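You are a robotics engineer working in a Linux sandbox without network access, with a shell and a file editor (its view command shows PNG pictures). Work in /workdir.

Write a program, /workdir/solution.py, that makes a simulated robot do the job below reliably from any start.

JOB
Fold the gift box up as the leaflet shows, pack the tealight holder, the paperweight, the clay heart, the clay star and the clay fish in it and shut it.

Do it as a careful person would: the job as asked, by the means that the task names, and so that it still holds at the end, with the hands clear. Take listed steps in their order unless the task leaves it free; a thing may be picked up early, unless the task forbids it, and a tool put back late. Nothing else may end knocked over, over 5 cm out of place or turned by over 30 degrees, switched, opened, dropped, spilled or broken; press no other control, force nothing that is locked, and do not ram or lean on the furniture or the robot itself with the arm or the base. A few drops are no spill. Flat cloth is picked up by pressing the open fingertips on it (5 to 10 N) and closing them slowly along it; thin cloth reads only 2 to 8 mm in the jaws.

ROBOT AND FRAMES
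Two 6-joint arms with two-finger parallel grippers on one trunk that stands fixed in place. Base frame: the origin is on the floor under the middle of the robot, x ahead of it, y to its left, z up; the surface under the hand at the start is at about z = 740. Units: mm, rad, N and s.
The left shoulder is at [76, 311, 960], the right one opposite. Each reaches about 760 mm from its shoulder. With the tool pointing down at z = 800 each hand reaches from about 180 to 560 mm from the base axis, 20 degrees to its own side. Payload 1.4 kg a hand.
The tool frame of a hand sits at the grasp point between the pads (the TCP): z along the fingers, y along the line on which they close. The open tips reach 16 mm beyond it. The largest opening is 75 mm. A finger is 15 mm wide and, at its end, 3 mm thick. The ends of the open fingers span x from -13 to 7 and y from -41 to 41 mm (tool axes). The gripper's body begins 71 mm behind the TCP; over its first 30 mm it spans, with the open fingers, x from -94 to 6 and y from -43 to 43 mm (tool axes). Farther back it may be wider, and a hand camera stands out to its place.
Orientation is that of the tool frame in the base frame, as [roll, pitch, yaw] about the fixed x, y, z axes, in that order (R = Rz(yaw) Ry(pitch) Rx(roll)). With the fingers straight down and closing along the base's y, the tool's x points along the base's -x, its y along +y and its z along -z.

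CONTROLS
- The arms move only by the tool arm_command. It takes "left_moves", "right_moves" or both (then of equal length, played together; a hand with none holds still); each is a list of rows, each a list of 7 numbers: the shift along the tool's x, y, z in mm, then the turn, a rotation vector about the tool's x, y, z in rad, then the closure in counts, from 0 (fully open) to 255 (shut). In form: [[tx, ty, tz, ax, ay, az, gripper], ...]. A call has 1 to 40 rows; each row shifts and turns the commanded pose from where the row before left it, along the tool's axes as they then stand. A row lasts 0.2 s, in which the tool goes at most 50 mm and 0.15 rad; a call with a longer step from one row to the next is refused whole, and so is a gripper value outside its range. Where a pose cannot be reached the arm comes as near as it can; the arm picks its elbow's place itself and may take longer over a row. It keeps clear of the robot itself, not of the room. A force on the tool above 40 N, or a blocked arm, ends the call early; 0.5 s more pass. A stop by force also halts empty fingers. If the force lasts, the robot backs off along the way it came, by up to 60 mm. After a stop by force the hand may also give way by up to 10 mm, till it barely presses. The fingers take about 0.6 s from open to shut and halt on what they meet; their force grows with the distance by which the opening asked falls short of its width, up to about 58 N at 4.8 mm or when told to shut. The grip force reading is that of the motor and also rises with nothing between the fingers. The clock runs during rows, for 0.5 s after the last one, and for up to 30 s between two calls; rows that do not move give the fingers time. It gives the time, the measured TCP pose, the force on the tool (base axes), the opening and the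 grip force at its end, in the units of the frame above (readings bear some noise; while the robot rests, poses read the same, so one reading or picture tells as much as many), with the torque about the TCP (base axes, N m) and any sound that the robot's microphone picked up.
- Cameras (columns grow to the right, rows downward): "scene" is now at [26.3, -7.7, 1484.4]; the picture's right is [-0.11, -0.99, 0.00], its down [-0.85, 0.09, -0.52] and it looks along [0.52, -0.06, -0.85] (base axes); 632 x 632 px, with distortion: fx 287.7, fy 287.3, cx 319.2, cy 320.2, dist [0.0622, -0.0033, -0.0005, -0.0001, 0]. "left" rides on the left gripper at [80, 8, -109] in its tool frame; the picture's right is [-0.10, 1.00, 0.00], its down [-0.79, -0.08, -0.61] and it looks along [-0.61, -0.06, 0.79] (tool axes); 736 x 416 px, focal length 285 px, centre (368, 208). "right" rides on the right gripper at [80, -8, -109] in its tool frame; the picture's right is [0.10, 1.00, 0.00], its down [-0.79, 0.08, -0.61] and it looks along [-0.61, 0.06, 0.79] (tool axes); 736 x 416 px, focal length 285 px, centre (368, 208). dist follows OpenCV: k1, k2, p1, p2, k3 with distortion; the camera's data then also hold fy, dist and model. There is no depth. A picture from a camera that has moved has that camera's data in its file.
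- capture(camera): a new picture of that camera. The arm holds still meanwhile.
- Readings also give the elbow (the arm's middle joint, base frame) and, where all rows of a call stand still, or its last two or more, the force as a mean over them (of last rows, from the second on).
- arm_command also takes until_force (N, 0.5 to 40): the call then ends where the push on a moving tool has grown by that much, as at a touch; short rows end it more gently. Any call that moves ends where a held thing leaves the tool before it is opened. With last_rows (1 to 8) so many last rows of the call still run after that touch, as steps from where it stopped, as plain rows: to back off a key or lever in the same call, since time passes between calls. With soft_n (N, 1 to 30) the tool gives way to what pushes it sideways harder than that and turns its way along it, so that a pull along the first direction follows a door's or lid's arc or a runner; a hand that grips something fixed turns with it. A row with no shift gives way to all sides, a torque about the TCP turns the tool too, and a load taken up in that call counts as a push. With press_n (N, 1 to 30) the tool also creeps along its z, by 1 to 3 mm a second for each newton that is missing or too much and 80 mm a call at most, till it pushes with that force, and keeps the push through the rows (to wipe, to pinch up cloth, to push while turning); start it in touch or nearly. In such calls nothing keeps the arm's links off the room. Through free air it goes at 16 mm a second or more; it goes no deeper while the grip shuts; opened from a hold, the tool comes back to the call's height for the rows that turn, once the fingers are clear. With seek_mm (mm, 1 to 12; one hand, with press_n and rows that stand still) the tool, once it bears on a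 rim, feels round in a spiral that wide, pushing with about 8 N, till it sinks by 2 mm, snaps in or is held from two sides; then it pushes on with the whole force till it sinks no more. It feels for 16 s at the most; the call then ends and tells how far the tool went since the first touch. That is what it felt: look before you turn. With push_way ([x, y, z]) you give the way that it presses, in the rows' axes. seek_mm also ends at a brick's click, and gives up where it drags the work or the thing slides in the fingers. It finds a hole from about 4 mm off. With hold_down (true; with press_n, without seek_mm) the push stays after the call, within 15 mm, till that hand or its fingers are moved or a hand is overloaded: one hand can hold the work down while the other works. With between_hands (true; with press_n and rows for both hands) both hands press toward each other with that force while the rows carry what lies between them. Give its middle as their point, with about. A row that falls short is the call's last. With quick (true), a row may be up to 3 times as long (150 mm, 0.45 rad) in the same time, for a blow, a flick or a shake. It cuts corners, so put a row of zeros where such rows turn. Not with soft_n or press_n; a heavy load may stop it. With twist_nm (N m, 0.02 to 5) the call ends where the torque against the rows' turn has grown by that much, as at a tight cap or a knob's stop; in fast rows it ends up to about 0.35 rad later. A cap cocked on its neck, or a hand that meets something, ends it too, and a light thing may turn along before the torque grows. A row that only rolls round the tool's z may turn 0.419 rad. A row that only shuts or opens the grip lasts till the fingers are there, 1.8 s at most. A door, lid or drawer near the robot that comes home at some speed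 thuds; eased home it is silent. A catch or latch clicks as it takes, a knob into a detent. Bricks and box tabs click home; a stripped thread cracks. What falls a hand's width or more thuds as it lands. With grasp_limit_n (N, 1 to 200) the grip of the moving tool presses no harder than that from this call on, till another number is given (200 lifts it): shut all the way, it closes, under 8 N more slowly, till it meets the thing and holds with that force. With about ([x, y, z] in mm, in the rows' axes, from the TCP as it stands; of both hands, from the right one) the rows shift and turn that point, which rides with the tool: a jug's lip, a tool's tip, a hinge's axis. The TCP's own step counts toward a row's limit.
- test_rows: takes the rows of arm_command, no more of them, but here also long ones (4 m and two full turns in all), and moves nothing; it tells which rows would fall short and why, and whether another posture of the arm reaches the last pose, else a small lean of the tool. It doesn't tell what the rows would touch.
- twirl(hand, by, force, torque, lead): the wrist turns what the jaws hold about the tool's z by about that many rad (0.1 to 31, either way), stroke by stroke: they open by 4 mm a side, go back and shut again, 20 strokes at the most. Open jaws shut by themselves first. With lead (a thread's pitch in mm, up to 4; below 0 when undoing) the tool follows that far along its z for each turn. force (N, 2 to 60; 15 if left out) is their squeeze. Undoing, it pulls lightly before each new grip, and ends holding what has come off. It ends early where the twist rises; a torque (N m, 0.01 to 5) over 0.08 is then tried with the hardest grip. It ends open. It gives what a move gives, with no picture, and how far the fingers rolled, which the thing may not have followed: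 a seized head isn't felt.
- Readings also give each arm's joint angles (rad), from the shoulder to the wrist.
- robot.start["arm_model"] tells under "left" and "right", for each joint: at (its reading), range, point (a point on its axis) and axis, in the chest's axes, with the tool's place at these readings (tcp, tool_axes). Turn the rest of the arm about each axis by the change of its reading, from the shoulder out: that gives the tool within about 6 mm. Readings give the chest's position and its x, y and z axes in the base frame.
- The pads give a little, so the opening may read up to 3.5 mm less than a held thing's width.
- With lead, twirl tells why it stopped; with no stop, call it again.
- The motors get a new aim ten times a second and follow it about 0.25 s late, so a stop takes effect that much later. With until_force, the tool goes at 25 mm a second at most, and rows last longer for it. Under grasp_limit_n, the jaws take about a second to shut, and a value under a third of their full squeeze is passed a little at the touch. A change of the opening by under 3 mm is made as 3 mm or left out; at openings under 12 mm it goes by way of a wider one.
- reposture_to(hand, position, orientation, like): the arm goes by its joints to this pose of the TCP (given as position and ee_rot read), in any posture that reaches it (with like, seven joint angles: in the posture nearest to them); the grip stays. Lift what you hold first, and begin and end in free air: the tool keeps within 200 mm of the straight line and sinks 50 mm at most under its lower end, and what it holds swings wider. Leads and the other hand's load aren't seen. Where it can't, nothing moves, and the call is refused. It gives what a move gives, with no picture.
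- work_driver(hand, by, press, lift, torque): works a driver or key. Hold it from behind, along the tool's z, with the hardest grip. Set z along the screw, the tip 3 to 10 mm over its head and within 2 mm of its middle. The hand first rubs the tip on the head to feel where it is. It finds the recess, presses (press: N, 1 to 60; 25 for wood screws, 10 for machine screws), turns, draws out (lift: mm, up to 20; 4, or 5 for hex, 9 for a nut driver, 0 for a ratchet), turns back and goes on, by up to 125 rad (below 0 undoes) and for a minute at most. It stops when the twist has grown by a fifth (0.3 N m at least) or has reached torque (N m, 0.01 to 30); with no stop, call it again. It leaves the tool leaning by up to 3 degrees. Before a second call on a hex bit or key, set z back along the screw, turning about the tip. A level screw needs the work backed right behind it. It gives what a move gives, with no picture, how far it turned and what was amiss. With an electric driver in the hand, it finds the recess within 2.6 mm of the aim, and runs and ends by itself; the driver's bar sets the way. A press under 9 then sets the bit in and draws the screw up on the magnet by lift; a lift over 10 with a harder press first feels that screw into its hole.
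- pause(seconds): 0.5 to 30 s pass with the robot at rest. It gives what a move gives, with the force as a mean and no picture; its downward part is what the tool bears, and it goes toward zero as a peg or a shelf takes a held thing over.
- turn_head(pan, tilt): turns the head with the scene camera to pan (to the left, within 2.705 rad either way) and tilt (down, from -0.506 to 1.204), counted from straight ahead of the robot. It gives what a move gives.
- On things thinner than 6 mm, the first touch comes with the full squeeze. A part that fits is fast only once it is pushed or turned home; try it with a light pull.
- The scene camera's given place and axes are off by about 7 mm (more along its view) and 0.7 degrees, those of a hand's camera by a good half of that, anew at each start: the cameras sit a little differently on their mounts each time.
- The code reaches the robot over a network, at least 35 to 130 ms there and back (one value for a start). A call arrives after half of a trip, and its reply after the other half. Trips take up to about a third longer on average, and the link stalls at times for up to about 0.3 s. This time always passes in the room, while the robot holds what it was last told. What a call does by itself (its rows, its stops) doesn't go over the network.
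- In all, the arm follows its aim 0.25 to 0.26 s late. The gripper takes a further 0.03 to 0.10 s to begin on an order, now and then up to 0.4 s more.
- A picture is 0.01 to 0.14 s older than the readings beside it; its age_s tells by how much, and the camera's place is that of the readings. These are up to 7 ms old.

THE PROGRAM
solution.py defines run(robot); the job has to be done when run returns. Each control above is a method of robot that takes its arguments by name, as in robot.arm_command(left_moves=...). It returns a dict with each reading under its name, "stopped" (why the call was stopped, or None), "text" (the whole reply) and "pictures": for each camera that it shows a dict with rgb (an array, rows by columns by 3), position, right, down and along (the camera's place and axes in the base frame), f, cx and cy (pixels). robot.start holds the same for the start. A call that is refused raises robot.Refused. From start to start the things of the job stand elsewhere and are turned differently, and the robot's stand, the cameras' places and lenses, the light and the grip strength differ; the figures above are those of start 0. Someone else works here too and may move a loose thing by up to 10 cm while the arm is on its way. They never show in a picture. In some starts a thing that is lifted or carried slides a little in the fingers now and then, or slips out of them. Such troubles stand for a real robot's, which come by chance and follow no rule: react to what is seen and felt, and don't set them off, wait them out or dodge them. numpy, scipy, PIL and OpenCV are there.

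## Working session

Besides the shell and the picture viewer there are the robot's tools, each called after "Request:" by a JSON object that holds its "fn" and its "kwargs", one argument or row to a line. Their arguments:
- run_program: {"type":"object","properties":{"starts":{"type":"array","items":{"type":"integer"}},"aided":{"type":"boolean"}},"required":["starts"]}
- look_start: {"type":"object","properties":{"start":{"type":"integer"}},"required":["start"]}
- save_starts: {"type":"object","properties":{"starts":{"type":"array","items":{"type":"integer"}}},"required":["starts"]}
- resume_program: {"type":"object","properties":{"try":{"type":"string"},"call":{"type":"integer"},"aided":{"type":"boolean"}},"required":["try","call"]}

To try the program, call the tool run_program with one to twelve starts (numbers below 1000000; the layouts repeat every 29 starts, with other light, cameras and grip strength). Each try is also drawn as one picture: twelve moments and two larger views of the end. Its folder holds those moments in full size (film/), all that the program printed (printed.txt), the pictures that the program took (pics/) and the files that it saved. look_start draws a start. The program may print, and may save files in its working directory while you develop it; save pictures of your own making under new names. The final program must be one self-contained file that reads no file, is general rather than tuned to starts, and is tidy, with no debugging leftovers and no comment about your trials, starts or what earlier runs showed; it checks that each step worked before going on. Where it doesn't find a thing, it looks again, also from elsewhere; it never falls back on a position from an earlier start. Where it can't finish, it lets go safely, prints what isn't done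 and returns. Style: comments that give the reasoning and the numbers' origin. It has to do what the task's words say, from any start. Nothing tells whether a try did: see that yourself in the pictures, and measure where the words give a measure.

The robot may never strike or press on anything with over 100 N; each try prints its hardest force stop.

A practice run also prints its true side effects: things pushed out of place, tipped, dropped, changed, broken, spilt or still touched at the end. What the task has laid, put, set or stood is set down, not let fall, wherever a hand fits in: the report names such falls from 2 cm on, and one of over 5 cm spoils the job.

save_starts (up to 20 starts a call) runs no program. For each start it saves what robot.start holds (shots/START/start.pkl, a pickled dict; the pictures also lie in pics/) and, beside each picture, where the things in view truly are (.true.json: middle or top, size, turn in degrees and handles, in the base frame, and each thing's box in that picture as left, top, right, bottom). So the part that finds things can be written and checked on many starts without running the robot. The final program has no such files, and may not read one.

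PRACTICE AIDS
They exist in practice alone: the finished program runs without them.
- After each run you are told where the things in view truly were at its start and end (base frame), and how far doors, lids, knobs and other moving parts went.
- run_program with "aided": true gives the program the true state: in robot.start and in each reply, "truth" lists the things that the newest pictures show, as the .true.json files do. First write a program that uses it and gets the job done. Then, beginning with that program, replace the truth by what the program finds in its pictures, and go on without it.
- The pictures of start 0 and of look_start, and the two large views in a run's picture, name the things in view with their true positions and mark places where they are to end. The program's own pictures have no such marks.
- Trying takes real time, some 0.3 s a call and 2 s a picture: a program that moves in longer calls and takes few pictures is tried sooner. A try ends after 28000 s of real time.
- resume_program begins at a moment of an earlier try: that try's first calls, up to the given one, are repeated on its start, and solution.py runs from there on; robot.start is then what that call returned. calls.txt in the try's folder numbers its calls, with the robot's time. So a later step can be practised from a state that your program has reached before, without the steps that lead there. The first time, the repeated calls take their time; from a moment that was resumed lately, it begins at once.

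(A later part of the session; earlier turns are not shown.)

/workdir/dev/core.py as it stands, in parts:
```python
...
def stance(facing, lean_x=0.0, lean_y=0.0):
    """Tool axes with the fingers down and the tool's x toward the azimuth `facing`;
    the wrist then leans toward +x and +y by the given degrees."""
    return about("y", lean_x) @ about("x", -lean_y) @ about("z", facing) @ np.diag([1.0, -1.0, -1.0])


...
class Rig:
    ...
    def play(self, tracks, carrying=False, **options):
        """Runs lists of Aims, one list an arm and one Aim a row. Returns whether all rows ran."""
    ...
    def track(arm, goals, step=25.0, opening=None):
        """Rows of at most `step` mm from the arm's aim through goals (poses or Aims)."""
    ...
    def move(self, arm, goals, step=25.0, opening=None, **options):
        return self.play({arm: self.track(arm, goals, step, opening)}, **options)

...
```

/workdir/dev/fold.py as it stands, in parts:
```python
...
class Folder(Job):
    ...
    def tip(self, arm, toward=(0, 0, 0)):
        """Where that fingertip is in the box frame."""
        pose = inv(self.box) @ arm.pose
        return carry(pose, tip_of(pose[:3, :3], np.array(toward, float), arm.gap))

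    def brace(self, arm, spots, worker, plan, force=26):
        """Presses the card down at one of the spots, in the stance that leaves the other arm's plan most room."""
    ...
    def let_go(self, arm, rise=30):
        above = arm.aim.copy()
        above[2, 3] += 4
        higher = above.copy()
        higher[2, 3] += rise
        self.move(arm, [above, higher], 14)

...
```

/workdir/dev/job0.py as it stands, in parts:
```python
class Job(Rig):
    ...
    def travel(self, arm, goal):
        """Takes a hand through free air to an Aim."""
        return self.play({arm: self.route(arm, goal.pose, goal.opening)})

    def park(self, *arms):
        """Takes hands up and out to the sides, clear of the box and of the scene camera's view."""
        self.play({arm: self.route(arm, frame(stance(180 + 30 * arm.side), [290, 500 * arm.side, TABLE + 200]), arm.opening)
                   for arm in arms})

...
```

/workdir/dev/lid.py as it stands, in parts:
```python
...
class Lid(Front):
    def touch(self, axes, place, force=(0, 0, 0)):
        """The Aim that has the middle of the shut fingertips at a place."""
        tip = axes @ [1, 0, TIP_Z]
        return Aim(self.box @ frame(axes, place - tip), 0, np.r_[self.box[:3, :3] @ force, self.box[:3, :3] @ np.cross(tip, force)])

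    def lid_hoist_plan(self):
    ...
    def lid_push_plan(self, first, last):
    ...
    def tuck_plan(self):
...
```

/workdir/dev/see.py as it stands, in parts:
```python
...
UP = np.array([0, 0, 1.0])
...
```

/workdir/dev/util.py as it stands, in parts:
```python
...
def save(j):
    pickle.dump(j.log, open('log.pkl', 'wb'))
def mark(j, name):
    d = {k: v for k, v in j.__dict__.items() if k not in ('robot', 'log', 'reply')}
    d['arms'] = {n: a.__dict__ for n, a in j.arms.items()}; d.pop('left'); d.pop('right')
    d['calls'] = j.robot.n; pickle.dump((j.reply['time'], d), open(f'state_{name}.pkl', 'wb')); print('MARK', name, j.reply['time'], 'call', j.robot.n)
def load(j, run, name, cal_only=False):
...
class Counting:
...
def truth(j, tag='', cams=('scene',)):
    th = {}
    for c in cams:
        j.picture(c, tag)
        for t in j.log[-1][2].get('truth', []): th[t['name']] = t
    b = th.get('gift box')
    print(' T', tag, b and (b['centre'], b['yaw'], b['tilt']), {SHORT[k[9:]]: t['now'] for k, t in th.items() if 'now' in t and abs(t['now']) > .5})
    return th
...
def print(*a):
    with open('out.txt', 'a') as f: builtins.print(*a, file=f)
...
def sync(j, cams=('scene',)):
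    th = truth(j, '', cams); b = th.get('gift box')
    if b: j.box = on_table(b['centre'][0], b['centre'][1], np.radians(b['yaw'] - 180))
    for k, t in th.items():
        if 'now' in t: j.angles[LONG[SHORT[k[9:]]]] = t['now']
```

```bash
cd /workdir && cat dev/fold.py dev/front.py dev/front2.py dev/lid.py dev/util.py
```

```text
def tip_of(axes, toward, opening):
    """The lowest corner (tool axes) of the fingertip that lies toward that direction."""
    x = np.interp(axes[2, 0], [-.05, .05], [TIP_FRONT, TIP_BACK])
    return np.array([x, np.sign(axes[:, 1] @ toward) * opening / 2, TIP_Z])


class Folder(Job):
    def put(self, axes, place, opening, toward=(0, 0, 0), force=(0, 0, 0), closing=None):
        """The Aim that has one fingertip at a place, pushing with a force (all in the box frame)."""
        tip = axes @ tip_of(axes, np.array(toward, float), opening)
        push = np.r_[self.box[:3, :3] @ force, self.box[:3, :3] @ np.cross(tip, force)]
        return Aim(self.box @ frame(axes, place - tip), opening if closing is None else closing, push)

    def tip(self, arm, toward=(0, 0, 0)):
        """Where that fingertip is in the box frame."""
        pose = inv(self.box) @ arm.pose
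        return carry(pose, tip_of(pose[:3, :3], np.array(toward, float), arm.gap))

    def brace(self, arm, spots, worker, plan, force=26):
        """Presses the card down at one of the spots, in the stance that leaves the other arm's plan most room."""
        swept, joints = [], None
        for aim in plan:
            joints = worker.solve(aim.pose, joints)[0]
            swept.append(worker.balls(joints, aim.opening))
        swept, card = np.vstack(swept), self.card_balls()
        options = []
        for spot in spots:
            for facing in (-60, -30, 0, 30, 60):
                for lean_x, lean_y in ((0, 10), (0, 25), (0, 35), (-18, 20), (18, 20), (-15, 33)):
                    axes = stance(180 + facing, lean_x, lean_y * arm.side)
                    aim = self.put(axes, np.r_[spot, CARD], 0, force=-force * UP)
                    joints = arm.solve(aim.pose)[0]
                    wound = joints + arm.wind_up(joints, aim.push)
                    balls = arm.balls(joints, 0)
                    scores = (apart(balls, swept), apart(arm.balls(wound, 0), swept), 3 * apart(balls, card),
                              150 * arm.room(aim.pose, joints), 3 * (balls[2:, 2] - balls[2:, 3] - TABLE + 10).min())
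                    options.append((min(*scores, 45) - 25 * np.abs(wound - joints)[3:].sum(), spot, axes, (facing, lean_x, lean_y, np.round(scores))))
        score, spot, axes, note = max(options, key=lambda option: option[0])
        print("brace", round(score), spot, note)  # DEV
        place = np.r_[spot, CARD]
        self.travel(arm, self.put(axes, place + 10 * UP, 0))
        self.move(arm, [self.put(axes, place, 0), self.put(axes, place, 0, force=-force * UP)], 9)

    def let_go(self, arm, rise=30):
        above = arm.aim.copy()
        above[2, 3] += 4
        higher = above.copy()
        higher[2, 3] += rise
        self.move(arm, [above, higher], 14)

    def pinch(self, arm, hinge, out, length, axes, inset=5, top=22):
        """Lifts a flat panel's edge: one finger stands by the crease, the other nips the edge, and the hand tips."""
        spindle, anchor = np.cross(out, UP), hinge * [1, 1, 0] - inset * out + CARD * UP

        def aim(tilt, opening, press=0, rise=0, closing=None):
            return self.put(turn(np.radians(tilt) * spindle) @ axes, anchor + rise * UP, opening, -out, -press * UP, closing)

        nip = length + inset
        wide, level = nip + 8, -3
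        self.travel(arm, aim(level, wide, rise=10))
        good = 0
        for _ in range(5):
            self.move(arm, [aim(level, wide), aim(level, wide, 26)], 9)
            self.play({arm: [aim(level, max(g, nip), 26, closing=g) for g in (nip + 4, nip, nip - 4, *[nip - 14] * 4)]}, grasp_limit_n=14)
            held = arm.gap
            print("pinch", held - length, arm.squeeze, self.tip(arm, -out), self.tip(arm, out), arm.force)  # DEV
            self.play({arm: [aim(tilt, nip, 26, closing=nip - 14) for tilt in np.arange(level, top, 1.5)]})
            print(arm.gap - length, arm.squeeze, arm.force); tr(self)  # DEV
            good += 2 * (arm.squeeze > 3)
            self.take(self.robot.pause(seconds=4)); tr(self); print(arm.gap - length, arm.squeeze)
            self.play({arm: [aim(top, wide, 24)] * 2 + [aim(tilt, wide, 20) for tilt in np.linspace(top, level, 6)]})
            self.move(arm, [aim(level, wide), aim(level, wide, rise=5)], 12); tr(self, "rest")
            if good == 2:
                break
        self.let_go(arm)

    def arc(self, hinge, out, length, axes, rest, angle, stiffness=.11):
        """Aims that fold a raised panel on to an angle, with the flat inner face of one finger."""
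        def aim(x, z, opening, push=(0, 0, 0)):
            return self.put(axes, hinge + x * out + z * UP, opening, out, push)

        lift, fold, radius = [aim(length + 7, 45, OPEN), aim(length + 7, 0, OPEN), aim(length, 0, OPEN, -3 * out)], [], length - 12
        bite = length * np.sin(np.radians(rest))
        for a in np.arange(rest, 42, 5):
            c, s = np.cos(np.radians(a)), np.sin(np.radians(a))
            lift.append(aim(length * c, length * s - bite, OPEN, -7 * out))
        for a in np.r_[np.arange(54, angle - 5, 14), angle]:
            c, s = np.cos(np.radians(a)), np.sin(np.radians(a))
            force, opening = stiffness * (.4 * a + 7) + 2.5, np.interp(a, [40, 80], [OPEN, 34])
            if a < 90:
                fold.append(aim(length * c + s, length * s - 11, opening, force * (.5 * c * UP - out)))
            else:
                fold.append(aim(radius * c + s, radius * s - c, opening, force * (c * UP - s * out)))
        return lift, fold, [aim(-12, length - 8, 34), aim(14, length - 5, 34), aim(14, length + 25, 34)]

    def push_over(self, arm, lift, fold, leave, dwell=5, force=11):
        self.move(arm, lift[1:], 10); tr(self)
        miss = self.follow(arm, fold, 13)
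        if force: self.move(arm, fold[-1]._replace(push=fold[-1].push * force / np.linalg.norm(fold[-1].push[:3])), 5); tr(self)
        self.take(self.robot.pause(seconds=dwell)); tr(self)
        self.move(arm, leave, 14); tr(self)

    def ear_plan(self, arm, ear, angle):
        """Aims that take an ear flat between the jaws and roll it about its crease. Of the two ways round
        that the hand can take it, the one that keeps the joints farther from their limits is chosen."""
        panel, rest = PANELS[ear], self.angles[PANELS[ear].parent]
        upright = panel_pose(ear, {ear: 0, panel.parent: 90})[:3, :3]

        def aim(a, opening, rise=0, side=85, twist=None):
            pose = panel_pose(ear, {ear: a, panel.parent: side})
            axes = panel_pose(ear, {ear: a if twist is None else twist, panel.parent: 85})[:3, :3] @ upright.T @ grip
            tip = carry(pose, panel.hinge + 38 * panel.out + 2 * PANELS[panel.parent].out) + rise * UP
            return Aim(self.box @ frame(axes, tip - axes @ [1, 0, TIP_Z]), opening, np.zeros(6))

        plans, start = [], self.angles[ear]
        for facing, lean in ((0, 22), (0, 10), (180, 0), (180, -15)):
            grip = stance(90 * panel.out[1] + facing, 0, lean * panel.out[1])
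            for ahead in (0, 15, 30):
                take = [aim(start, 50, 45, rest, start + ahead), aim(start, 50, 0, rest, start + ahead),
                        aim(start, 25, 0, (rest + 85) / 2, start + ahead), aim(start + ahead, 0)]
                roll = [aim(a, 0) for a in np.linspace(start + ahead, angle, 15)]
                leave = [aim(a, 0) for a in np.linspace(angle, 90, 5)] + [aim(88, 30), aim(88, 30, 0, rest), aim(88, 30, 45, rest)]
                room = min(arm.room(a.pose) for a in (take[0], roll[0], roll[7], roll[-1]))
                plans.append((min(room, .45) - .003 * ahead, (facing, lean, ahead), take, roll, leave))
        best = max(plans, key=lambda plan: plan[0])
        print(ear, best[:2])  # DEV
        if best[0] < .02:
            raise Trouble(f"the {ear} is out of reach")
        return best[2:]

    def fold_ear(self, arm, holder, spots, ear, angle):
        take, roll, leave = self.ear_plan(arm, ear, angle)
        self.travel(arm, take[0])
        self.brace(holder, spots, arm, take + roll, 22)
        self.move(arm, take[1:] + take[-1:] * 4, 12, grasp_limit_n=30); tr(self); print(arm.gap)
        self.move(arm, roll, 10); tr(self)
        self.take(self.robot.pause(seconds=5))
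        self.move(arm, leave, 12); tr(self)
        self.let_go(holder)
        self.park(holder)

    def drag(self, goal, spots):
        """Slides the blank to a pose, each hand pressing a fingertip on its spot."""
        start, stances = self.box, {}
        for arm in spots:
            stances[arm] = stance(180 - 20 * arm.side, 0, 15 * arm.side)
            self.travel(arm, self.put(stances[arm], np.r_[spots[arm], CARD + 10], 0))

        def aims(press, pulls):
            return {arm: self.put(stances[arm], np.r_[spots[arm], CARD], 0, force=pulls[arm] @ self.box[:3, :3] - press * UP) for arm in spots}

        still = dict.fromkeys(spots, np.zeros(3))
        self.play({arm: self.track(arm, [aims(0, still)[arm], aims(12, still)[arm]], 9) for arm in spots})
        ways = {arm: carry(goal, np.r_[spots[arm], 0]) - carry(start, np.r_[spots[arm], 0]) for arm in spots}
        count = int(max(np.linalg.norm(way) for way in ways.values()) / 7) + 1
        pulls, tracks = {arm: unit(way) * min(5, np.linalg.norm(way) / 3) for arm, way in ways.items()}, {arm: [] for arm in spots}
        for i in range(count + 1):
            self.box = between(start, goal, i / count)
            for arm, aim in aims(12, pulls).items():
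                tracks[arm].append(aim)
        self.play(tracks); tr(self)
        self.play({arm: self.track(arm, aims(10, still)[arm], 9) for arm in spots})
        for arm in spots:
            self.let_go(arm)
        self.park(*spots)


def face(name, angle, reach, along):
    """A point of a panel's underside at that fold, `reach` from its crease and `along` it; the way that
    the panel extends; and the way into it. The inner wall shares its fold with the wall top."""
    panel, angles = PANELS[name], dict.fromkeys(PANELS, 0)
    angles.update({"top": angle - min(angle / 2, 10), "inner": min(angle / 2, 10)} if name == "inner" else {name: angle})
    pose = panel_pose(name, angles)
    point = panel.hinge * [1, 1, 0] + reach * panel.out + along * np.abs(np.cross(panel.out, UP))
    return carry(pose, point), pose[:3, :3] @ panel.out, pose[:3, 2]


def length_of(name):
    panel = PANELS[name]
    return ((panel.corners - panel.hinge) @ panel.out).max()


MOMENT = 190.0       # N mm that a crease takes once it has given; a fresh one takes 240


class Front(Folder):
    def prise_plan(self, name, along, axes, top=36):
        """Aims that catch a flat panel's edge with the shut fingertips, lift it by friction and let it go."""
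        out, length = PANELS[name].out, length_of(name)

        def aim(place, push=(0, 0, 0)):
            return self.put(axes, place + TIP_THICK * out, 0, force=push)

        edge = face(name, 0, length, along)[0]
        catch = [aim(edge + 9 * out + 25 * UP), aim(edge + 9 * out), aim(edge + 9 * out, -6 * UP), aim(edge, -2 * out - 6 * UP),
                 aim(edge, -8 * out - 6 * UP), aim(edge, -8 * out - 2 * UP)]
        lift = []
        for angle in np.linspace(4, top, 7):
            point, onward, inward = face(name, angle, length, along)
            lift.append(aim(point + inward, -7.5 * onward + min(1, angle / 18) * MOMENT / length * inward))
        return catch, lift, [aim(point + 8 * out), aim(edge + 10 * out + point * UP)]

    def arc_plan(self, name, along, axes, rest, angle):
        out, length = PANELS[name].out, length_of(name)

        def aim(place, push=(0, 0, 0)):
            return self.put(axes, place + TIP_THICK * out, 0, force=push)

        slope = np.degrees(np.arcsin(-axes[:, 2] @ out)) - 9
        up_finger = np.sin(np.radians(slope)) * out + np.cos(np.radians(slope)) * UP
        into = np.sin(np.radians(slope)) * UP - np.cos(np.radians(slope)) * out
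        edge = face(name, rest, length, along)[0]
        foot = edge - edge[2] * up_finger
        under, fold = [aim(foot + 12 * out + 30 * UP), aim(foot + 12 * out), aim(foot + 12 * out, -4 * UP),
                       aim(foot, -2 * out - 4 * UP), aim(foot, -6 * out - 4 * UP), aim(foot, -5 * out)], []
        for a in np.linspace(rest + 10, angle, int((angle - rest) / 15) + 1):
            bite = np.interp(a + slope, [40, 75], [edge[2], 15])
            if a < 90 - slope:
                point, onward, inward = face(name, a, length, along)
                fold.append(aim(point - bite * up_finger, MOMENT / length * inward - np.interp(a + slope, [30, 70], [5, 0]) * onward))
            else:
                point, _, inward = face(name, a, length - bite, along)
                fold.append(aim(point, MOMENT / (length - bite) * inward))
        leave = [aim(face(name, a, length - 15, along)[0]) for a in np.linspace(angle, .45 * angle, 4)]
        return under, fold, leave + [aim(face(name, .45 * angle, length + 25, along)[0] + 5 * out)]

    def hoist_plan(self):
        """Aims that take the standing inner wall flat between the jaws and hoist the front wall by it."""
        def aim(front, slope, opening, rise=0, push=(0, 0, 0)):
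            pose = panel_pose("inner", {"front": front, "top": slope - front - 10, "inner": 10})
            axes = stance(180, 0, 90 - slope)
            tip = carry(pose, [-6, INNER_EDGE - 24, CARD / 2]) + rise * UP
            return Aim(self.box @ frame(axes, tip - axes @ [1, 0, TIP_Z]), opening, np.r_[self.box[:3, :3] @ push, 0, 0, 0])

        take = [aim(0, 90, 60, 40), aim(0, 90, 60), aim(0, 90, 30)] + [aim(0, 90, 0)] * 4
        hoist = [aim(a, 90 + .6 * a, 0, 0, 3.5 * face("front", a, 0, 0)[2]) for a in np.linspace(8, 46, 5)]
        return take, hoist, [aim(25, 115, 0), aim(25, 115, 40), aim(25, 115, 40), aim(25, 115, 40, 40)]

    def roll_plan(self):
        out = PANELS["front"].out

        def aim(y, z, lean, opening, push=(0, 0, 0), press=0):
            axes = stance(180, 0, lean)
            aim = self.put(axes, np.array([-6, y, z]), opening, out, push)
            return aim._replace(push=aim.push + self.put(axes, 0, opening, -out, -press * UP).push)

        finger = np.array([0, np.sin(np.radians(28)), np.cos(np.radians(28))])
        rise = []
        for angle in (30, 45, 62, 76, 88):
            point, onward, inward = face("front", angle, 51 if angle < 62 else 35, 0)
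            point = point - (angle < 62) * 16 * finger
            rise.append(aim(point[1], point[2], 28, OPEN, np.interp(angle, [30, 55], [60, 170]) / (51 if angle < 62 else 35) * inward))
        under = [aim(165, 70, 28, OPEN), aim(148, 7, 28, OPEN)]
        roll = [aim(89, z, lean, opening, [0, -push, 0], press) for z, lean, opening, push, press in (
            (36, 40, OPEN, 4, 0), (36, 40, 48, 4, 0), (36, 30, 48, 3.5, 1), (36, 21, 48, 2, 4), (36, 11, 44, 1, 5.5), (32, 2, 42, 1.5, 5),
            (25, 0, 38, 1, 7), (16, 0, 33, 1, 7), (6, 0, 33, 1, 6), (6, 0, 33, 2, 2))]
        return under, rise, roll

    def fold_panel(self, name, arm, along, upright, leaning, holder, spots, angle, top=40, dwell=5):
        catch, lift, drop = self.prise_plan(name, along, upright, top)
        under, fold, leave = self.arc_plan(name, along, leaning, 10, angle)
        self.travel(arm, catch[0])
        self.brace(holder, spots, arm, catch + lift + fold)
        self.move(arm, catch, 8)
        self.move(arm, lift, 3); tr(self, "lift")
        self.move(arm, drop, 10); tr(self, "rest")
        self.move(arm, under, 9)
        self.steer(arm, fold, most=3.5); tr(self, "fold")
        self.take(self.robot.pause(seconds=dwell))
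        self.move(arm, leave, 14); tr(self, "left")
        self.let_go(holder)


def strip_point(front, top, reach):
    """A point on the inner wall's outer face, `reach` from its crease, and the way into that face."""
    pose = panel_pose("inner", {"front": front, "top": top, "inner": top})
    return carry(pose, [0, INNER_Y + reach, 0]), pose[:3, 2]


class Front(Folder):
    def prise_plan(self, hinge, out, edges, axes, opening=45):
        """Aims that catch a flat panel's edge on a pad, lift it by friction through `edges`, and let it go."""
        def aim(place, push=(0, 0, 0)):
            return self.put(axes, place, opening, out, push)

        flat, outside = edges[0] * [1, 1, 0], edges[0] * [1, 1, 0] + 9 * out
        catch = [aim(outside + 25 * UP), aim(outside), aim(outside, -6 * UP), aim(flat, -2 * out - 6 * UP),
                 aim(flat, -7 * out - 6 * UP), aim(flat, -6 * out - 2 * UP)]
        lift = []
        for edge in edges[1:]:
            along = unit(edge - hinge)
            lift.append(aim(edge, -5 * along + np.cross(np.cross(out, UP), along)))
        return catch, lift, [aim(edges[-1] + 10 * out - 3 * UP), aim(outside + edges[-1] * UP)]

    def roll_plan(self):
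        out = PANELS["front"].out

        def aim(y, z, lean, opening, push=(0, 0, 0)):
            return self.put(stance(180, 0, lean), np.array([-6, y, z]), opening, -out, push)

        under = [aim(212, 50, 30, 0), aim(206, 1.5, 30, 0), aim(206, 1.5, 30, 0, -4 * UP), aim(190, 1.5, 30, 0, -3 * out - 4 * UP), aim(188, 1.5, 30, 0, -5 * out - 2 * UP)]
        rise = []
        for front, top in ((20, 8), (32, 10), (45, 12), (60, 13), (75, 14), (86, 16), (89, 25)):
            point, way = strip_point(front, top, 26)
            rise.append(aim(point[1] + 3, point[2], 30, 0 if front < 80 else 50, 2.5 * way))
        roll = [aim(66, 77, 30, 52, [0, -4, -2]), aim(58, 67, 30, 42, [0, -5, -4]), aim(52, 54, 28, 42, [0, -5, -6]),
                aim(54, 42, 18, 36, [0, -6, -6]), aim(60, 31, 8, 29, [0, -6, -5]), aim(69, 25, 0, 19, [0, -6, -3]),
                aim(78.5, 22, 0, 9, [0, -5, -2])]
        return under, rise, roll




def lid_face(name, reach, back, lid, flap=0.0):
    """A point on the outside of the lid or its flap, the way that the panel extends, and the way into it."""
    panel, pose = PANELS[name], panel_pose(name, {"back": back, "lid": lid, "flap": flap})
    return carry(pose, panel.hinge * [1, 1, 0] + reach * panel.out), pose[:3, :3] @ panel.out, pose[:3, 2]


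class Lid(Front):
    def touch(self, axes, place, force=(0, 0, 0)):
        """The Aim that has the middle of the shut fingertips at a place."""
        tip = axes @ [1, 0, TIP_Z]
        return Aim(self.box @ frame(axes, place - tip), 0, np.r_[self.box[:3, :3] @ force, self.box[:3, :3] @ np.cross(tip, force)])

    def lid_hoist_plan(self):
        def aim(back, flap, opening, rise=0):
            point, onward, inward = lid_face("flap", 20, back, 0, flap)
            return self.touch(about('x', 90 - back - max(flap, 60)) @ stance(180, -25), point + CARD / 2 * inward + rise * onward)._replace(opening=opening)

        rest = self.angles["flap"]
        take = [aim(0, rest, 50, 45), aim(0, rest, 50), aim(0, rest, 25)] + [aim(0, 60, 0)] * 4
        hoist = [aim(back, 60, 0) for back in np.linspace(6, 50, 8)]
        return take, hoist, [aim(24, 60, 0), aim(24, 60, 50), aim(24, 60, 50), aim(24, 60, 50, 45)]

    def lid_push_plan(self, first, last):
        axes, lid = stance(180, -15, -40), self.angles["lid"]

        def aim(total, off=0):
            back = min(total - lid, 90)
            if total < 58:
                point, _, inward = lid_face("lid", 163, back, total - back)
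                point = point + 24 * axes[:, 2] + 6 * axes[:, 1] * -1
            else:
                point, _, inward = lid_face("lid", 140, back, total - back)
                point = point - 3 * inward
            return self.touch(axes, point - off * np.array([0, 1, 0]), (off == 0) * 1.2 * inward)

        return [aim(first, 60), aim(first, 25)], [aim(total) for total in np.linspace(first, last, int((last - first) / 9) + 2)]

    def tuck_plan(self):
        axes = stance(180, 0, 45)

        def aim(lid, flap, off=0):
            point, _, inward = lid_face("flap", 27, 90, lid, flap)
            return self.touch(axes, point - (2 + off) * inward, (off == 0) * np.interp(flap, [45, 85], [1, 6.5]) * inward)

        return [aim(62, 50, 40), aim(62, 50, 12)], [aim(63, 60)], [aim(*pair) for pair in ((64, 75), (66, 90), (68, 101), (72, 102), (77, 101))]


import pickle, glob, os
np.set_printoptions(precision=1, suppress=True, linewidth=170)
def save(j):
    pickle.dump(j.log, open('log.pkl', 'wb'))
def mark(j, name):
    d = {k: v for k, v in j.__dict__.items() if k not in ('robot', 'log', 'reply')}
    d['arms'] = {n: a.__dict__ for n, a in j.arms.items()}; d.pop('left'); d.pop('right')
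    d['calls'] = j.robot.n; pickle.dump((j.reply['time'], d), open(f'state_{name}.pkl', 'wb')); print('MARK', name, j.reply['time'], 'call', j.robot.n)
def load(j, run, name, cal_only=False):
    t, d = pickle.load(open(glob.glob(f'/workdir/runs/{run}*/state_{name}.pkl')[0], 'rb'))
    for n, a in d.pop('arms').items():
        if cal_only:
            A = j.arms[n]; q = A.solve(A.aim)[0]
            for k in ('at', 'points', 'axes', 'tool', 'fix'): setattr(A, k, a[k])
            A.aim = A.pose
        else: j.arms[n].__dict__.update(a)
    j.__dict__.update(d); j.robot.n = d.get('calls', 47); j.fails = 0
class Counting:
    def __init__(s, robot): s.r = robot; s.n = 0; s.start = robot.start; s.Refused = robot.Refused
    def __getattr__(s, k):
        f = getattr(s.r, k)
        def g(*a, **kw):
            s.n += 1; return f(*a, **kw)
        return g
SHORT = {'right side': 'ns', 'left side': 'fs', 'right front ear': 'nfe', 'left front ear': 'ffe', 'right back ear': 'nbe', 'left back ear': 'fbe', 'front wall': 'fw', 'wall top': 'top', 'inner wall': 'iw', 'back wall': 'bw', 'lid': 'lid', 'lid flap': 'flap', 'right lid wing': 'nw', 'left lid wing': 'fwg'}
def truth(j, tag='', cams=('scene',)):
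    th = {}
    for c in cams:
        j.picture(c, tag)
        for t in j.log[-1][2].get('truth', []): th[t['name']] = t
    b = th.get('gift box')
    print(' T', tag, b and (b['centre'], b['yaw'], b['tilt']), {SHORT[k[9:]]: t['now'] for k, t in th.items() if 'now' in t and abs(t['now']) > .5})
    return th
def show(j, arm, tag='', pt=(0, 0, TIP_Z)):
    B = inv(j.box); pt = np.array(pt, float)
    print('  ', tag, arm.name[0], 'aim', carry(B @ arm.aim, pt), 'is', carry(B @ arm.pose, pt), 'rot', np.degrees(turn_of(B @ arm.pose @ inv(B @ arm.aim))), 'F', B[:3, :3] @ arm.force, 'gap', arm.gap)
def at(j, axes, where, pt=(0, 0, TIP_Z), F=None, gap=None):
    P = j.box @ frame(axes, np.array(where, float) - axes @ np.array(pt, float))
    if F is None and gap is None: return P
    F = j.box[:3, :3] @ np.array((0, 0, 0) if F is None else F, float)
    return Aim(P, gap, np.r_[F, np.cross(P[:3, :3] @ np.array(pt, float), F)])
import builtins
def print(*a):
    with open('out.txt', 'a') as f: builtins.print(*a, file=f)
def th_of(j): return {t['name']:t for t in j.reply.get('truth',[])}
def ang(j): return {SHORT[k[9:]]: t['now'] for k, t in th_of(j).items() if 'now' in t}
def tr(j,tag=''):
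    b=th_of(j).get('gift box')
    print(' t',tag,j.reply['time'],b and (b['centre'], b['yaw'], b['tilt']), {k:v for k,v in ang(j).items() if abs(v) > .3})
def rebox(j):
    b=th_of(j)['gift box'];j.box=on_table(b['centre'][0],b['centre'][1],np.radians(b['yaw']-180))
LONG = dict(ns='near side', fs='far side', nfe='near front ear', ffe='far front ear', nbe='near back ear', fbe='far back ear', fw='front', top='top', iw='inner', bw='back', lid='lid', flap='flap', nw='near wing', fwg='far wing')
def sync(j, cams=('scene',)):
    th = truth(j, '', cams); b = th.get('gift box')
    if b: j.box = on_table(b['centre'][0], b['centre'][1], np.radians(b['yaw'] - 180))
    for k, t in th.items():
        if 'now' in t: j.angles[LONG[SHORT[k[9:]]]] = t['now']
```

```bash
cd /workdir && for f in e14 e15 e16 e17 e18 e19 e20; do echo "#### $f"; cat dev/$f.py; done; cat dev/mk.sh dev/o dev/mont.py dev/film.py; cat tmp/lib.py
```

```text
#### e14
def run(robot):
    j=Front(Counting(robot));L,R=j.left,j.right;load(j,'007','cal');sync(j)
    j.drag(on_table(385,50,np.radians(-3)),{L:(0,112),R:(0,-220)});sync(j);mark(j,'drag')
    j.loud=('ns',)
    j.fold_panel('near side',L,20,stance(90,-2,22),stance(90,-20,22),R,[(40,-20),(60,-40)],143,dwell=5);sync(j,('left',))
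    j.loud=('fs',)
    j.fold_panel('far side',L,20,stance(90,2,22),stance(90,8,22),R,[(-40,-20),(-60,-40)],143,dwell=15);sync(j,('left',))
    j.park(R);mark(j,'sides')
    save(j)
#### e15
def run(robot):
    j=Front(Counting(robot));L,R=j.left,j.right;load(j,'023','pinched');j.robot.n=76;sync(j,('left',));j.loud=('ns','fs')
    for name,lx,dw in (('near side',-10,5),('far side',5,28)):
        P=PANELS[name];plan=j.arc(P.hinge+[0,20,0],P.out,51,stance(90,lx,22),j.angles[name],143)
        j.travel(L,plan[0][0]);j.nearest=999
        j.brace(R,[(-P.out[0]*x,y) for x in (40,60) for y in (-20,-40)],L,sum(plan,[]));sync(j,('left',))
        j.push_over(L,*plan,dw);j.let_go(R);sync(j,('left',));j.park(R);print('nearest',j.nearest)
    j.park(L);sync(j);mark(j,'sides')
    j.take(j.robot.pause(seconds=30));sync(j)
    save(j)
#### e16
def run(robot):
    j=Front(Counting(robot));L,R=j.left,j.right;load(j,'041','sides');sync(j);j.angles.update({'far side':87.4,'near side':83,'far front ear':-13})
    for ear in ('near front ear','far front ear'):
        j.fold_ear(L,R,[(0,-200)],ear,146);sync(j,('left',))
    mark(j,'ears');j.loud=('fw','top','iw')
    def s(tag): print(tag,j.tip(L,(0,1,0)),L.gap,L.squeeze,{k:v for k,v in ang(j).items() if k in j.loud},th_of(j).get('gift box',{}).get('centre'))
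    catch,lift,leave=j.prise_plan('inner',0,stance(180,0,2),58)
    under,fold,back=j.arc_plan('inner',0,stance(180,0,26),10,155)
    j.travel(L,catch[0]);j.nearest=999;j.brace(R,[(x,y) for x in(-15,0,15) for y in (106,)],L,catch+lift+fold,20)
    j.move(L,catch,8);s('catch');j.move(L,lift,3);s('lift');j.move(L,leave,10);s('rest')
    assert ang(j)['top']>5
    mark(j,'prised');j.move(L,under,9);s('under')
    j.loud=();j.steer(L,fold);j.loud=('fw','top','iw');truth(j,'folded',('left',));j.take(j.robot.pause(seconds=4))
    j.move(L,back,14);sync(j,('left',));print(j.nearest);assert j.angles['top']>20;j.let_go(R)
    under,rise,roll=j.roll_plan()
    j.travel(L,under[0]);j.brace(R,[(0,-45),(-30,-45)],L,under+rise+roll);sync(j,('left','right'));mark(j,'creased');j.loud+=('ffe','nfe','fs','ns')
    under,rise,roll=j.roll_plan()
    j.move(L,under,10);s('under')
    j.steer(L,rise,most=3.5);truth(j,'risen',('left','right'));mark(j,'risen')
    j.steer(L,roll,5,most=3.5,grasp_limit_n=40);truth(j,'rolled',('left','right'));mark(j,'rolled')
    j.move(L,[Aim(L.aim,0,L.push)]*5,5);s('shut')
    j.move(L,[Aim(L.aim,30,np.zeros(6))]*3,5);s('open')
    j.let_go(L,60);sync(j,('left','right'))
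    save(j)
#### e17
def run(robot):
    j=Front(Counting(robot));L,R=j.left,j.right;load(j,'045','creased');j.loud=('fw','top','iw')
    def s(tag): print(tag,j.tip(L,(0,1,0)),L.gap,L.squeeze,' '.join(f'{k}={ang(j).get(k)}' for k in j.loud),th_of(j).get('gift box',{}).get('centre'))
    take,hoist,drop=j.hoist_plan()
    j.travel(L,take[0]);j.move(L,take[1:],12,grasp_limit_n=30);s('take')
    j.move(L,hoist,8);s('hoist');j.take(j.robot.pause(seconds=5));j.move(L,drop,12);s('drop')
    under,rise,roll=j.roll_plan()
    j.loud+=('ffe','nfe','fs','ns')
    j.move(L,under,14);s('under');mark(j,'under')
    j.steer(L,rise,most=2.5);truth(j,'risen',('left','right'));mark(j,'risen')
    j.steer(L,roll,5,most=2.5,grasp_limit_n=40);truth(j,'rolled',('left','right'));mark(j,'rolled')
    j.move(L,[Aim(L.aim,0,L.push)]*5,5);s('shut')
    j.move(L,[Aim(L.aim,55,np.zeros(6))]*3,5);s('open')
    j.let_go(L,60);sync(j,('left','right'))
    save(j)
#### e18
def run(robot):
    j=Front(Counting(robot));L,R=j.left,j.right;load(j,'047','risen');j.loud=('fw','top','iw','ffe','nfe','fs','ns')
    def s(tag): print(tag,j.tip(L,(0,1,0)),L.gap,L.squeeze,' '.join(f'{k}={ang(j).get(k)}' for k in j.loud),th_of(j).get('gift box',{}).get('centre'))
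    under,rise,roll=j.roll_plan()
    j.steer(L,roll,5,most=4,grasp_limit_n=200);truth(j,'rolled',('left','right'));mark(j,'rolled')
    for g in (28,24,20,16,12,8,0):
        j.move(L,[j.put(stance(180,0,0),np.array([-6,89,6]),max(g,10),(0,1,0),[0,-2,0],g)]*2,5);s('shut')
    j.move(L,[Aim(L.aim,35,np.zeros(6))]*3,5);s('open')
    j.let_go(L,60);sync(j,('left','right'));mark(j,'front')
    save(j)
#### e19
def run(robot):
    j=Front(Counting(robot));L,R=j.left,j.right;load(j,'051','pinched');sync(j)
    P=PANELS['near wing'];j.pinch(R,P.hinge,P.out,42.8,stance(270,0,10));j.park(R);sync(j,('scene','right'));j.angles['far wing']=6.7;mark(j,'pinched');j.loud=('nw','fwg','flap','box')
    for name,lx,ang_ in (('near wing',0,158),('far wing',0,158),('flap',0,95)):
        P=PANELS[name]
        plan=j.arc(P.hinge+([0,0,0] if name=='flap' else [0,15,0]),P.out,43,stance(180,0,-5) if name=='flap' else stance(270,lx,-28),max(j.angles[name],6),ang_)
        j.travel(R,plan[0][0]);j.nearest=999
        j.brace(L,[(0,-160)] if name=='flap' else [(-P.out[0]*x,-210) for x in (20,35,50)],R,sum(plan,[]));sync(j,('right',))
        lift,fold,leave=plan
        j.move(R,lift[1:],10);tr(j);j.steer(R,fold,most=4);j.take(j.robot.pause(seconds=5));tr(j);j.move(R,leave,14);tr(j)
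        j.let_go(L);j.park(L,R);sync(j);print('nearest',j.nearest)
    mark(j,'wings')
    save(j)
#### e20
def run(robot):
    j=Lid(Counting(robot));L,R=j.left,j.right;load(j,'052','wings');sync(j);j.loud=('bw','lid','flap','nw','fwg','box')
    j.drag(on_table(398,30,0),{L:(0,10),R:(0,-200)});sync(j)
    for ear in ('near back ear','far back ear'):
        take,roll,leave=j.ear_plan(R,ear,162)
        j.travel(R,take[0]);ax=stance(180,0,38);top=np.array([0,81.5,54.])
        j.travel(L,j.touch(ax,top+12*UP));j.move(L,[j.touch(ax,top),j.touch(ax,top,-18*UP)],8);tr(j,'top');print(j.tip(L))
        j.move(R,take[1:]+take[-1:]*4,12,grasp_limit_n=30);j.move(R,roll,10);tr(j);j.take(j.robot.pause(seconds=5));j.move(R,leave,12);tr(j)
        j.let_go(L);j.park(L,R);sync(j)
    mark(j,'ears')
    take,hoist,drop=j.lid_hoist_plan();near,push=j.lid_push_plan(26,112)
    print([round(R.room(a.pose),2) for a in take+hoist+drop+near+push])
    j.travel(R,take[0]);j.nearest=999;j.brace(L,[(0,20),(0,40)],R,take+hoist+push,16)
    j.move(R,take[1:],12,grasp_limit_n=30);tr(j,'take');j.move(R,hoist,12);tr(j,'hoist');j.take(j.robot.pause(seconds=3));j.move(R,drop,14);tr(j,'drop')
    sync(j,('right','scene'));assert j.angles['back']>15;near,push=j.lid_push_plan(j.angles['back']+j.angles['lid'],112)
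    j.travel(R,near[0]);j.move(R,near[1:],14);j.move(R,push,10);tr(j,'pushed');truth(j,'pushed',('right','left'));j.take(j.robot.pause(seconds=3))
    j.move(R,j.lid_push_plan(45,112)[1][::-1]+j.lid_push_plan(45,112)[0][::-1],20);print(j.nearest);j.let_go(L);j.park(L,R);sync(j);mark(j,'back')
    save(j)
#!/bin/bash
# usage: mk.sh file...   concatenates into solution.py
cd /workdir/dev; cat "$@" | grep -v '^from base\|^from vis' > ../solution.py
#!/bin/bash
d=$(ls -d /workdir/runs/* | tail -1); date +%H:%M; cat $d/out.txt; tail -8 $d/printed.txt
import sys,pickle,numpy as np,cv2
# mont.py run cols scale idx...
run=sys.argv[1];cols=int(sys.argv[2]);sc=float(sys.argv[3])
import glob
d=glob.glob(f'/workdir/runs/{run}*')[0]
L=pickle.load(open(d+'/log.pkl','rb'))
idx=[int(i) for i in sys.argv[4:]] or range(len(L))
ims=[]
for i in idx:
    c,tag,r=L[i];im=r['pictures'][c]['rgb']
    im=im[::-1,::-1] if c!='scene' else cv2.resize(im[200:430,110:517],(736,416),interpolation=cv2.INTER_CUBIC)
    im=cv2.resize(np.ascontiguousarray(im),None,fx=sc,fy=sc,interpolation=cv2.INTER_AREA if sc<1 else cv2.INTER_CUBIC)
    cv2.putText(im,f'{i} {c[0]} {tag}',(5,15),0,.5,(255,255,0),1);ims.append(im)
while len(ims)%cols: ims.append(ims[0]*0)
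cv2.imwrite('/workdir/tmp/m.png',np.vstack([np.hstack(ims[i:i+cols]) for i in range(0,len(ims),cols)])[:,:,::-1])
import sys,glob,cv2,numpy as np
d=glob.glob(f'/workdir/runs/{sys.argv[1]}*')[0];fs=sorted(glob.glob(d+'/film/*'))
idx=[int(i) for i in sys.argv[2:]];ims=[]
for i in idx:
    im=cv2.imread(fs[i]);h=im.shape[0];k=h/632;im=cv2.resize(im[int(170*k):int(450*k),int(130*k):int(500*k)],(555,420),interpolation=cv2.INTER_CUBIC);cv2.putText(im,fs[i].split('/')[-1],(5,15),0,.5,(0,0,255),1);ims.append(im)
print([f.split('/')[-1] for f in fs]);cv2.imwrite('/workdir/tmp/m.png',np.hstack(ims))
for f in ('core','see','job0','fold'): exec(open(f'/workdir/dev/{f}.py').read())
import pickle,glob
np.set_printoptions(precision=2,suppress=True,linewidth=200)
class Fake:
    def __init__(s,n=18): s.start=pickle.load(open(f'/workdir/shots/{n}/start.pkl','rb'))
j=Folder(Fake());L,R=j.left,j.right;j.box=on_table(412,99,np.radians(2))
```

```bash
cd /workdir && dev/o | cut -c1-260; ls runs/055_start18 runs/055_start18/film runs/055_start18/pics | tail -60; tail -12 runs/055_start18/calls.txt | cut -c1-150
```

```text
14:36
 T  ([409.0, 75.0, 742.0], -179.0, 0) {'flap': 48.8, 'top': 82.9, 'fw': 89.5, 'nw': 99.1, 'iw': 96.2, 'fwg': 97.7}
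 t  1140.6 ([398.0, 45.0, 741.0], -179.0, 0) {'iw': 96.2, 'fwg': 97.7, 'fw': 89.5, 'top': 82.9, 'fs': 88.8, 'nw': 99.1, 'flap': 48.3}
 T  ([398.0, 45.0, 742.0], -179.0, 0) {'flap': 48.3, 'nw': 99.1, 'top': 83.0, 'fwg': 97.7, 'fw': 89.5, 'iw': 96.2}
near back ear (0.45, (180, 0, 0))
 t top 1165.0 ([398.0, 45.0, 742.0], -179.0, 0) {'top': 91.8, 'fw': 89.5, 'iw': 87.4, 'nbe': 64.6, 'bw': -0.5, 'ns': 89.8, 'fs': 89.4, 'nw': 99.1, 'fbe': 60.0}
[ 2.9 85.8 51.8]
 t  1174.1 ([398.0, 44.0, 743.0], -178.0, 1) {'top': 93.9, 'nbe': 161.0, 'fw': 89.5, 'iw': 85.3, 'ns': 89.6, 'bw': -1.5, 'fs': 89.7, 'fbe': 60.0, 'nw': 99.1}
 t  1184.1 ([397.0, 44.0, 741.0], -179.0, 0) {'top': 94.8, 'fw': 89.5, 'iw': 84.4, 'nbe': 93.4, 'ns': 89.8, 'fs': 89.8, 'fbe': 60.0, 'nw': 99.1}
 T  ([397.0, 44.0, 742.0], -179.0, 0) {'flap': 48.3, 'nw': 99.1, 'top': 94.8, 'fw': 89.5, 'fwg': 97.7, 'iw': 84.4}
far back ear (np.float64(0.16947723381499835), (0, 10, 0))
 t top 1205.6 ([397.0, 44.0, 742.0], -179.0, 0) {'top': 94.9, 'fw': 89.5, 'iw': 84.3, 'fbe': 60.0, 'fs': 89.8, 'fwg': 97.7, 'ns': 89.8, 'nbe': 93.4}
[ 1.5 85.3 51.1]
 t  1214.8 ([397.0, 45.0, 744.0], -179.0, 2) {'top': 94.9, 'fbe': 151.1, 'fw': 89.5, 'iw': 84.3, 'fs': 89.6, 'bw': -1.6, 'ns': 89.8, 'nbe': 93.3, 'fwg': 97.7}
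 t  1224.8 ([397.0, 45.0, 742.0], -179.0, 0) {'top': 94.9, 'fw': 89.5, 'iw': 84.3, 'fbe': 88.9, 'fs': 89.8, 'nbe': 93.3, 'ns': 89.8, 'fwg': 97.7}
 T  ([396.0, 45.0, 742.0], -179.0, 0) {'flap': 48.3, 'nw': 99.0, 'top': 94.9, 'fw': 89.5, 'iw': 84.3, 'fwg': 97.7}
MARK ears 1233.1 call 447
[np.float64(0.82), np.float64(0.74), np.float64(0.74), np.float64(0.74), np.float64(0.74), np.float64(0.74), np.float64(0.74), np.float64(0.73), np.float64(0.75), np.float64(0.79), np.float64(0.85), np.float64(0.93), np.float64(0.96), np.float64(0.82), np.floa
brace 38 (0, 20) (-60, 0, 25, array([ 42.,  46.,  57., 171.,  43.]))
 t take 1248.9 ([396.0, 45.0, 741.0], -179.0, 0) {'flap': 56.0, 'iw': 84.3, 'fw': 89.5, 'top': 94.9, 'fs': 89.8, 'ns': 89.8, 'fbe': 88.8, 'nbe': 93.3}
 t hoist 1254.4 ([396.0, 45.0, 741.0], -179.0, 0) {'flap': 55.7, 'iw': 84.3, 'fw': 89.5, 'top': 94.9, 'fs': 89.8, 'lid': 12.5, 'ns': 89.8, 'fbe': 88.8, 'nbe': 93.3}
 t drop 1261.8 ([396.0, 45.0, 741.0], -179.0, 0) {'iw': 84.3, 'fw': 89.5, 'top': 94.9, 'flap': 48.9, 'fs': 89.8, 'ns': 89.8, 'fbe': 88.8, 'nbe': 93.3, 'bw': 13.4}
 T  ([396.0, 45.0, 741.0], -179.0, 0) {'iw': 84.3, 'fw': 89.5, 'top': 94.9, 'ffe': 89.6, 'flap': 48.9, 'fs': 89.8, 'ns': 89.8, 'fbe': 88.8, 'nbe': 93.3}
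  File "<frozen runpy>", line 203, in _run_module_as_main
  File "<frozen runpy>", line 88, in _run_code
  File "solution.py", line 1094, in run
    sync(j,('right','scene'));assert j.angles['back']>15;near,push=j.lid_push_plan(j.angles['back']+j.angles['lid'],112)
                                     ^^^^^^^^^^^^^^^^^^^
AssertionError
runs/055_start18:
calls.txt
film
film.png
out.txt
pics
printed.txt
solution.py
state_ears.pkl

runs/055_start18/film:
00_1125s.png
01_1125s.png
02_1125s.png
03_1125s.png
04_1152s.png
05_1152s.png
06_1192s.png
07_1192s.png
08_1233s.png
09_1262s.png
10_1262s.png
11_1262s.png

runs/055_start18/pics:
491_scene.json
491_scene.png
492_scene.json
492_scene.png
501_scene.json
501_scene.png
511_scene.json
511_scene.png
521_scene.json
521_scene.png
529_right.json
529_right.png
530_scene.json
530_scene.png
445 1226.8 s arm_command
446 1233.1 s arm_command
447 1233.2 s capture
448 1236.3 s arm_command
449 1243.0 s arm_command
450 1245.2 s arm_command
451 1248.9 s arm_command
452 1254.4 s arm_command
453 1257.9 s pause
454 1261.8 s arm_command
455 1261.8 s capture
456 1261.9 s capture
```

View /workdir/start0/pics/000_scene.png

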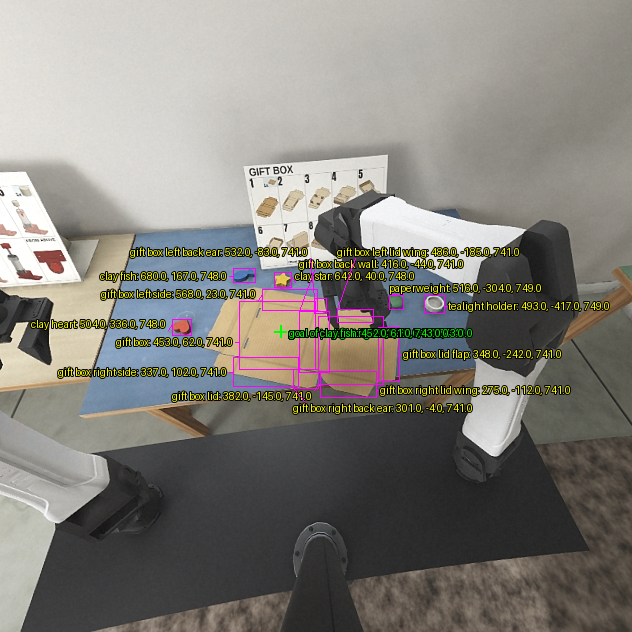

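```bash
cd /workdir && cat > dev/e21.py <<'EOF'
def run(robot):
    j=Lid(Counting(robot));L,R=j.left,j.right;load(j,'055','ears');j.loud=('bw','lid','flap','nw','fwg','box')
    def s(tag):
        th=truth(j,tag,('scene','left','right'));print('     L',j.tip(L),'R',j.tip(R))
    take,hoist,drop=j.lid_hoist_plan();near,push=j.lid_push_plan(26,112)
    j.travel(R,take[0]);j.nearest=999;j.brace(L,[(0,20),(0,40)],R,take+hoist+push,16)
    j.move(R,take[1:],12,grasp_limit_n=30);j.move(R,hoist,12);j.take(j.robot.pause(seconds=3));j.move(R,drop,14)
    sync(j,('right','scene'));j.angles['lid']=4;near,push=j.lid_push_plan(17,112)
    j.travel(R,near[0]);j.move(R,near[1:],14);j.move(R,push,10);s('pushed');j.take(j.robot.pause(seconds=3))
    j.move(R,j.lid_push_plan(55,112)[1][::-1]+j.lid_push_plan(55,112)[0][::-1],20);print(j.nearest);j.let_go(L);sync(j,('left','right','scene'));j.park(L,R);sync(j);mark(j,'back')
    ax=stance(180,0,45);top=np.array([0,80.5,54.])
    j.travel(L,j.touch(ax,top+12*UP));j.move(L,[j.touch(ax,top),j.touch(ax,top,-14*UP)],8)
    near,push=j.lid_push_plan(max(60,j.angles['back']+j.angles['lid']),135)
    j.travel(R,near[0]);j.move(R,near[1:],14);j.move(R,push,10);s('45')
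    hover,meet,tuck=j.tuck_plan()
    j.move(L,[j.touch(ax,top+5*UP),j.touch(ax,top+[0,50,20]),j.touch(ax,top+[0,60,90]),hover[0]],14)
    j.move(R,j.lid_push_plan(135,152)[1],10);s('62')
    j.move(L,hover[1:]+meet,8);s('meet')
    axr=stance(180,-15,-40);wall=np.array([0,-88-4,42.])
    j.move(R,[j.touch(axr,np.array([0,-20,170.])),j.touch(axr,np.array([0,-115,90.])),j.touch(axr,wall-[0,25,0]),j.touch(axr,wall,[0,1,0])],14);s('blocked');mark(j,'blocked')
    for aim in tuck:
        f=aim.push[:3]@j.box[:3,:3]
        j.play({L:j.track(L,aim,4),R:j.track(R,j.touch(axr,wall,[0,-f[1],0]),4)});s('tuck')
    mark(j,'tucked')
    j.play({L:j.track(L,j.touch(ax,np.array([0,86,66.])),4),R:j.track(R,j.touch(axr,wall,[0,1,0]),4)});s('eased')
    axp=stance(180,0,10)
    j.move(L,[j.touch(ax,np.array([0,100,80.])),j.touch(axp,np.array([0,90,120.])),j.touch(axp,np.array([0,66,110.]))],12);s('above')
    j.move(L,[j.touch(axp,np.array([0,66,80.]),-2*UP),j.touch(axp,np.array([0,70,54.]),-4*UP)],6);s('pressed')
    j.take(j.robot.pause(seconds=5));j.let_go(L,50);s('L off');j.move(R,j.touch(axr,wall-[0,25,-20]),10);j.park(L,R);s('end')
    j.take(j.robot.pause(seconds=20));s('later')
    save(j)
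EOF
dev/mk.sh core.py see.py job0.py fold.py front.py lid.py util.py e21.py
```

```text
(no output)
```

Request:
{"fn": "resume_program", "kwargs": {
  "try": "055_start18",
  "call": 447,
  "aided": true
}}

```text
start 18: the program ran to its end; ended at 1377 s after 91 calls; force stops 0; side effects: none; picture: runs/056_start18/film.png
truly, at the start (base frame, mm): gift box middle [412.0, 99.0, 741.0], turned -178.0 degrees; tealight holder middle [312.0, -414.0, 749.0], turned 127.0 degrees; gift box inside top [412.0, 97.0, 743.0], turned -178.0 degrees; paperweight middle [535.0, -299.0, 749.0], turned -63.0 degrees; clay heart middle [388.0, 496.0, 748.0], turned 177.0 degrees; clay star middle [292.0, 346.0, 748.0], turned -171.0 degrees; clay fish middle [554.0, 331.0, 748.0], turned 111.0 degrees; gift box right lid wing middle [307.0, -127.0, 741.0], turned to 0.0 degrees (shut 90.0, open 0.0); gift box right back ear middle [294.0, -17.0, 741.0], turned to 0.0 degrees (shut 90.0, open 0.0); gift box lid middle [419.0, -121.0, 741.0], turned to 0.0 degrees (shut 90.0, open 0.0); gift box back wall middle [416.0, -14.0, 741.0], turned to -0.0 degrees (shut 90.0, open 0.0); gift box lid flap middle [422.0, -223.0, 741.0], turned to 0.0 degrees (shut 90.0, open 0.0); gift box right side middle [290.0, 95.0, 741.0], turned to 0.0 degrees (shut 90.0, open 0.0); gift box left lid wing middle [531.0, -120.0, 741.0], turned to 0.0 degrees (shut 90.0, open 0.0); gift box left back ear middle [538.0, -9.0, 741.0], turned to 0.0 degrees (shut 90.0, open 0.0); gift box left side middle [534.0, 102.0, 741.0], turned to 0.0 degrees (shut 90.0, open 0.0)
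truly, at the end (base frame, mm): gift box middle [391.0, 88.0, 742.0], turned -178.0 degrees; tealight holder middle [312.0, -414.0, 749.0], turned 127.0 degrees; gift box inside top [391.0, 86.0, 743.0], turned -178.0 degrees; paperweight middle [535.0, -299.0, 749.0], turned -63.0 degrees; clay heart middle [388.0, 496.0, 748.0], turned 177.0 degrees; clay star middle [292.0, 346.0, 748.0], turned -171.0 degrees; clay fish middle [554.0, 331.0, 748.0], turned 111.0 degrees; gift box wall top middle [388.0, 172.0, 792.0], turned to 94.9 degrees (shut 90.0, open 0.0); gift box front wall middle [388.0, 175.0, 767.0], turned to 89.5 degrees (shut 90.0, open 0.0); gift box inner wall middle [388.0, 168.0, 767.0], turned to 84.3 degrees (shut 90.0, open 0.0); gift box right side middle [294.0, 85.0, 767.0], turned to 89.8 degrees (shut 90.0, open 0.0)
truly, parts that move: gift box right lid wing turns from 90 (shut) to 0 (open) degrees: 0 at the start, 0 to 99.1 on the way, 98.9 at the end; gift box right back ear turns from 90 (shut) to 0 (open) degrees: 0 at the start, 0 to 161 on the way, 93.3 at the end; gift box lid turns from 90 (shut) to 0 (open) degrees: 0 at the start, -0.9 to 65.9 on the way, 34.2 at the end; gift box back wall turns from 90 (shut) to 0 (open) degrees: -0 at the start, -1.6 to 90.5 on the way, 48.2 at the end; gift box lid flap turns from 90 (shut) to 0 (open) degrees: 0 at the start, 0 to 115.7 on the way, 63.3 at the end; gift box right side turns from 90 (shut) to 0 (open) degrees: 0 at the start, 0 to 89.9 on the way, 89.8 at the end; gift box left lid wing turns from 90 (shut) to 0 (open) degrees: 0 at the start, 0 to 97.7 on the way, 97.6 at the end; gift box left back ear turns from 90 (shut) to 0 (open) degrees: 0 at the start, 0 to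 151.3 on the way, 88.9 at the end
```

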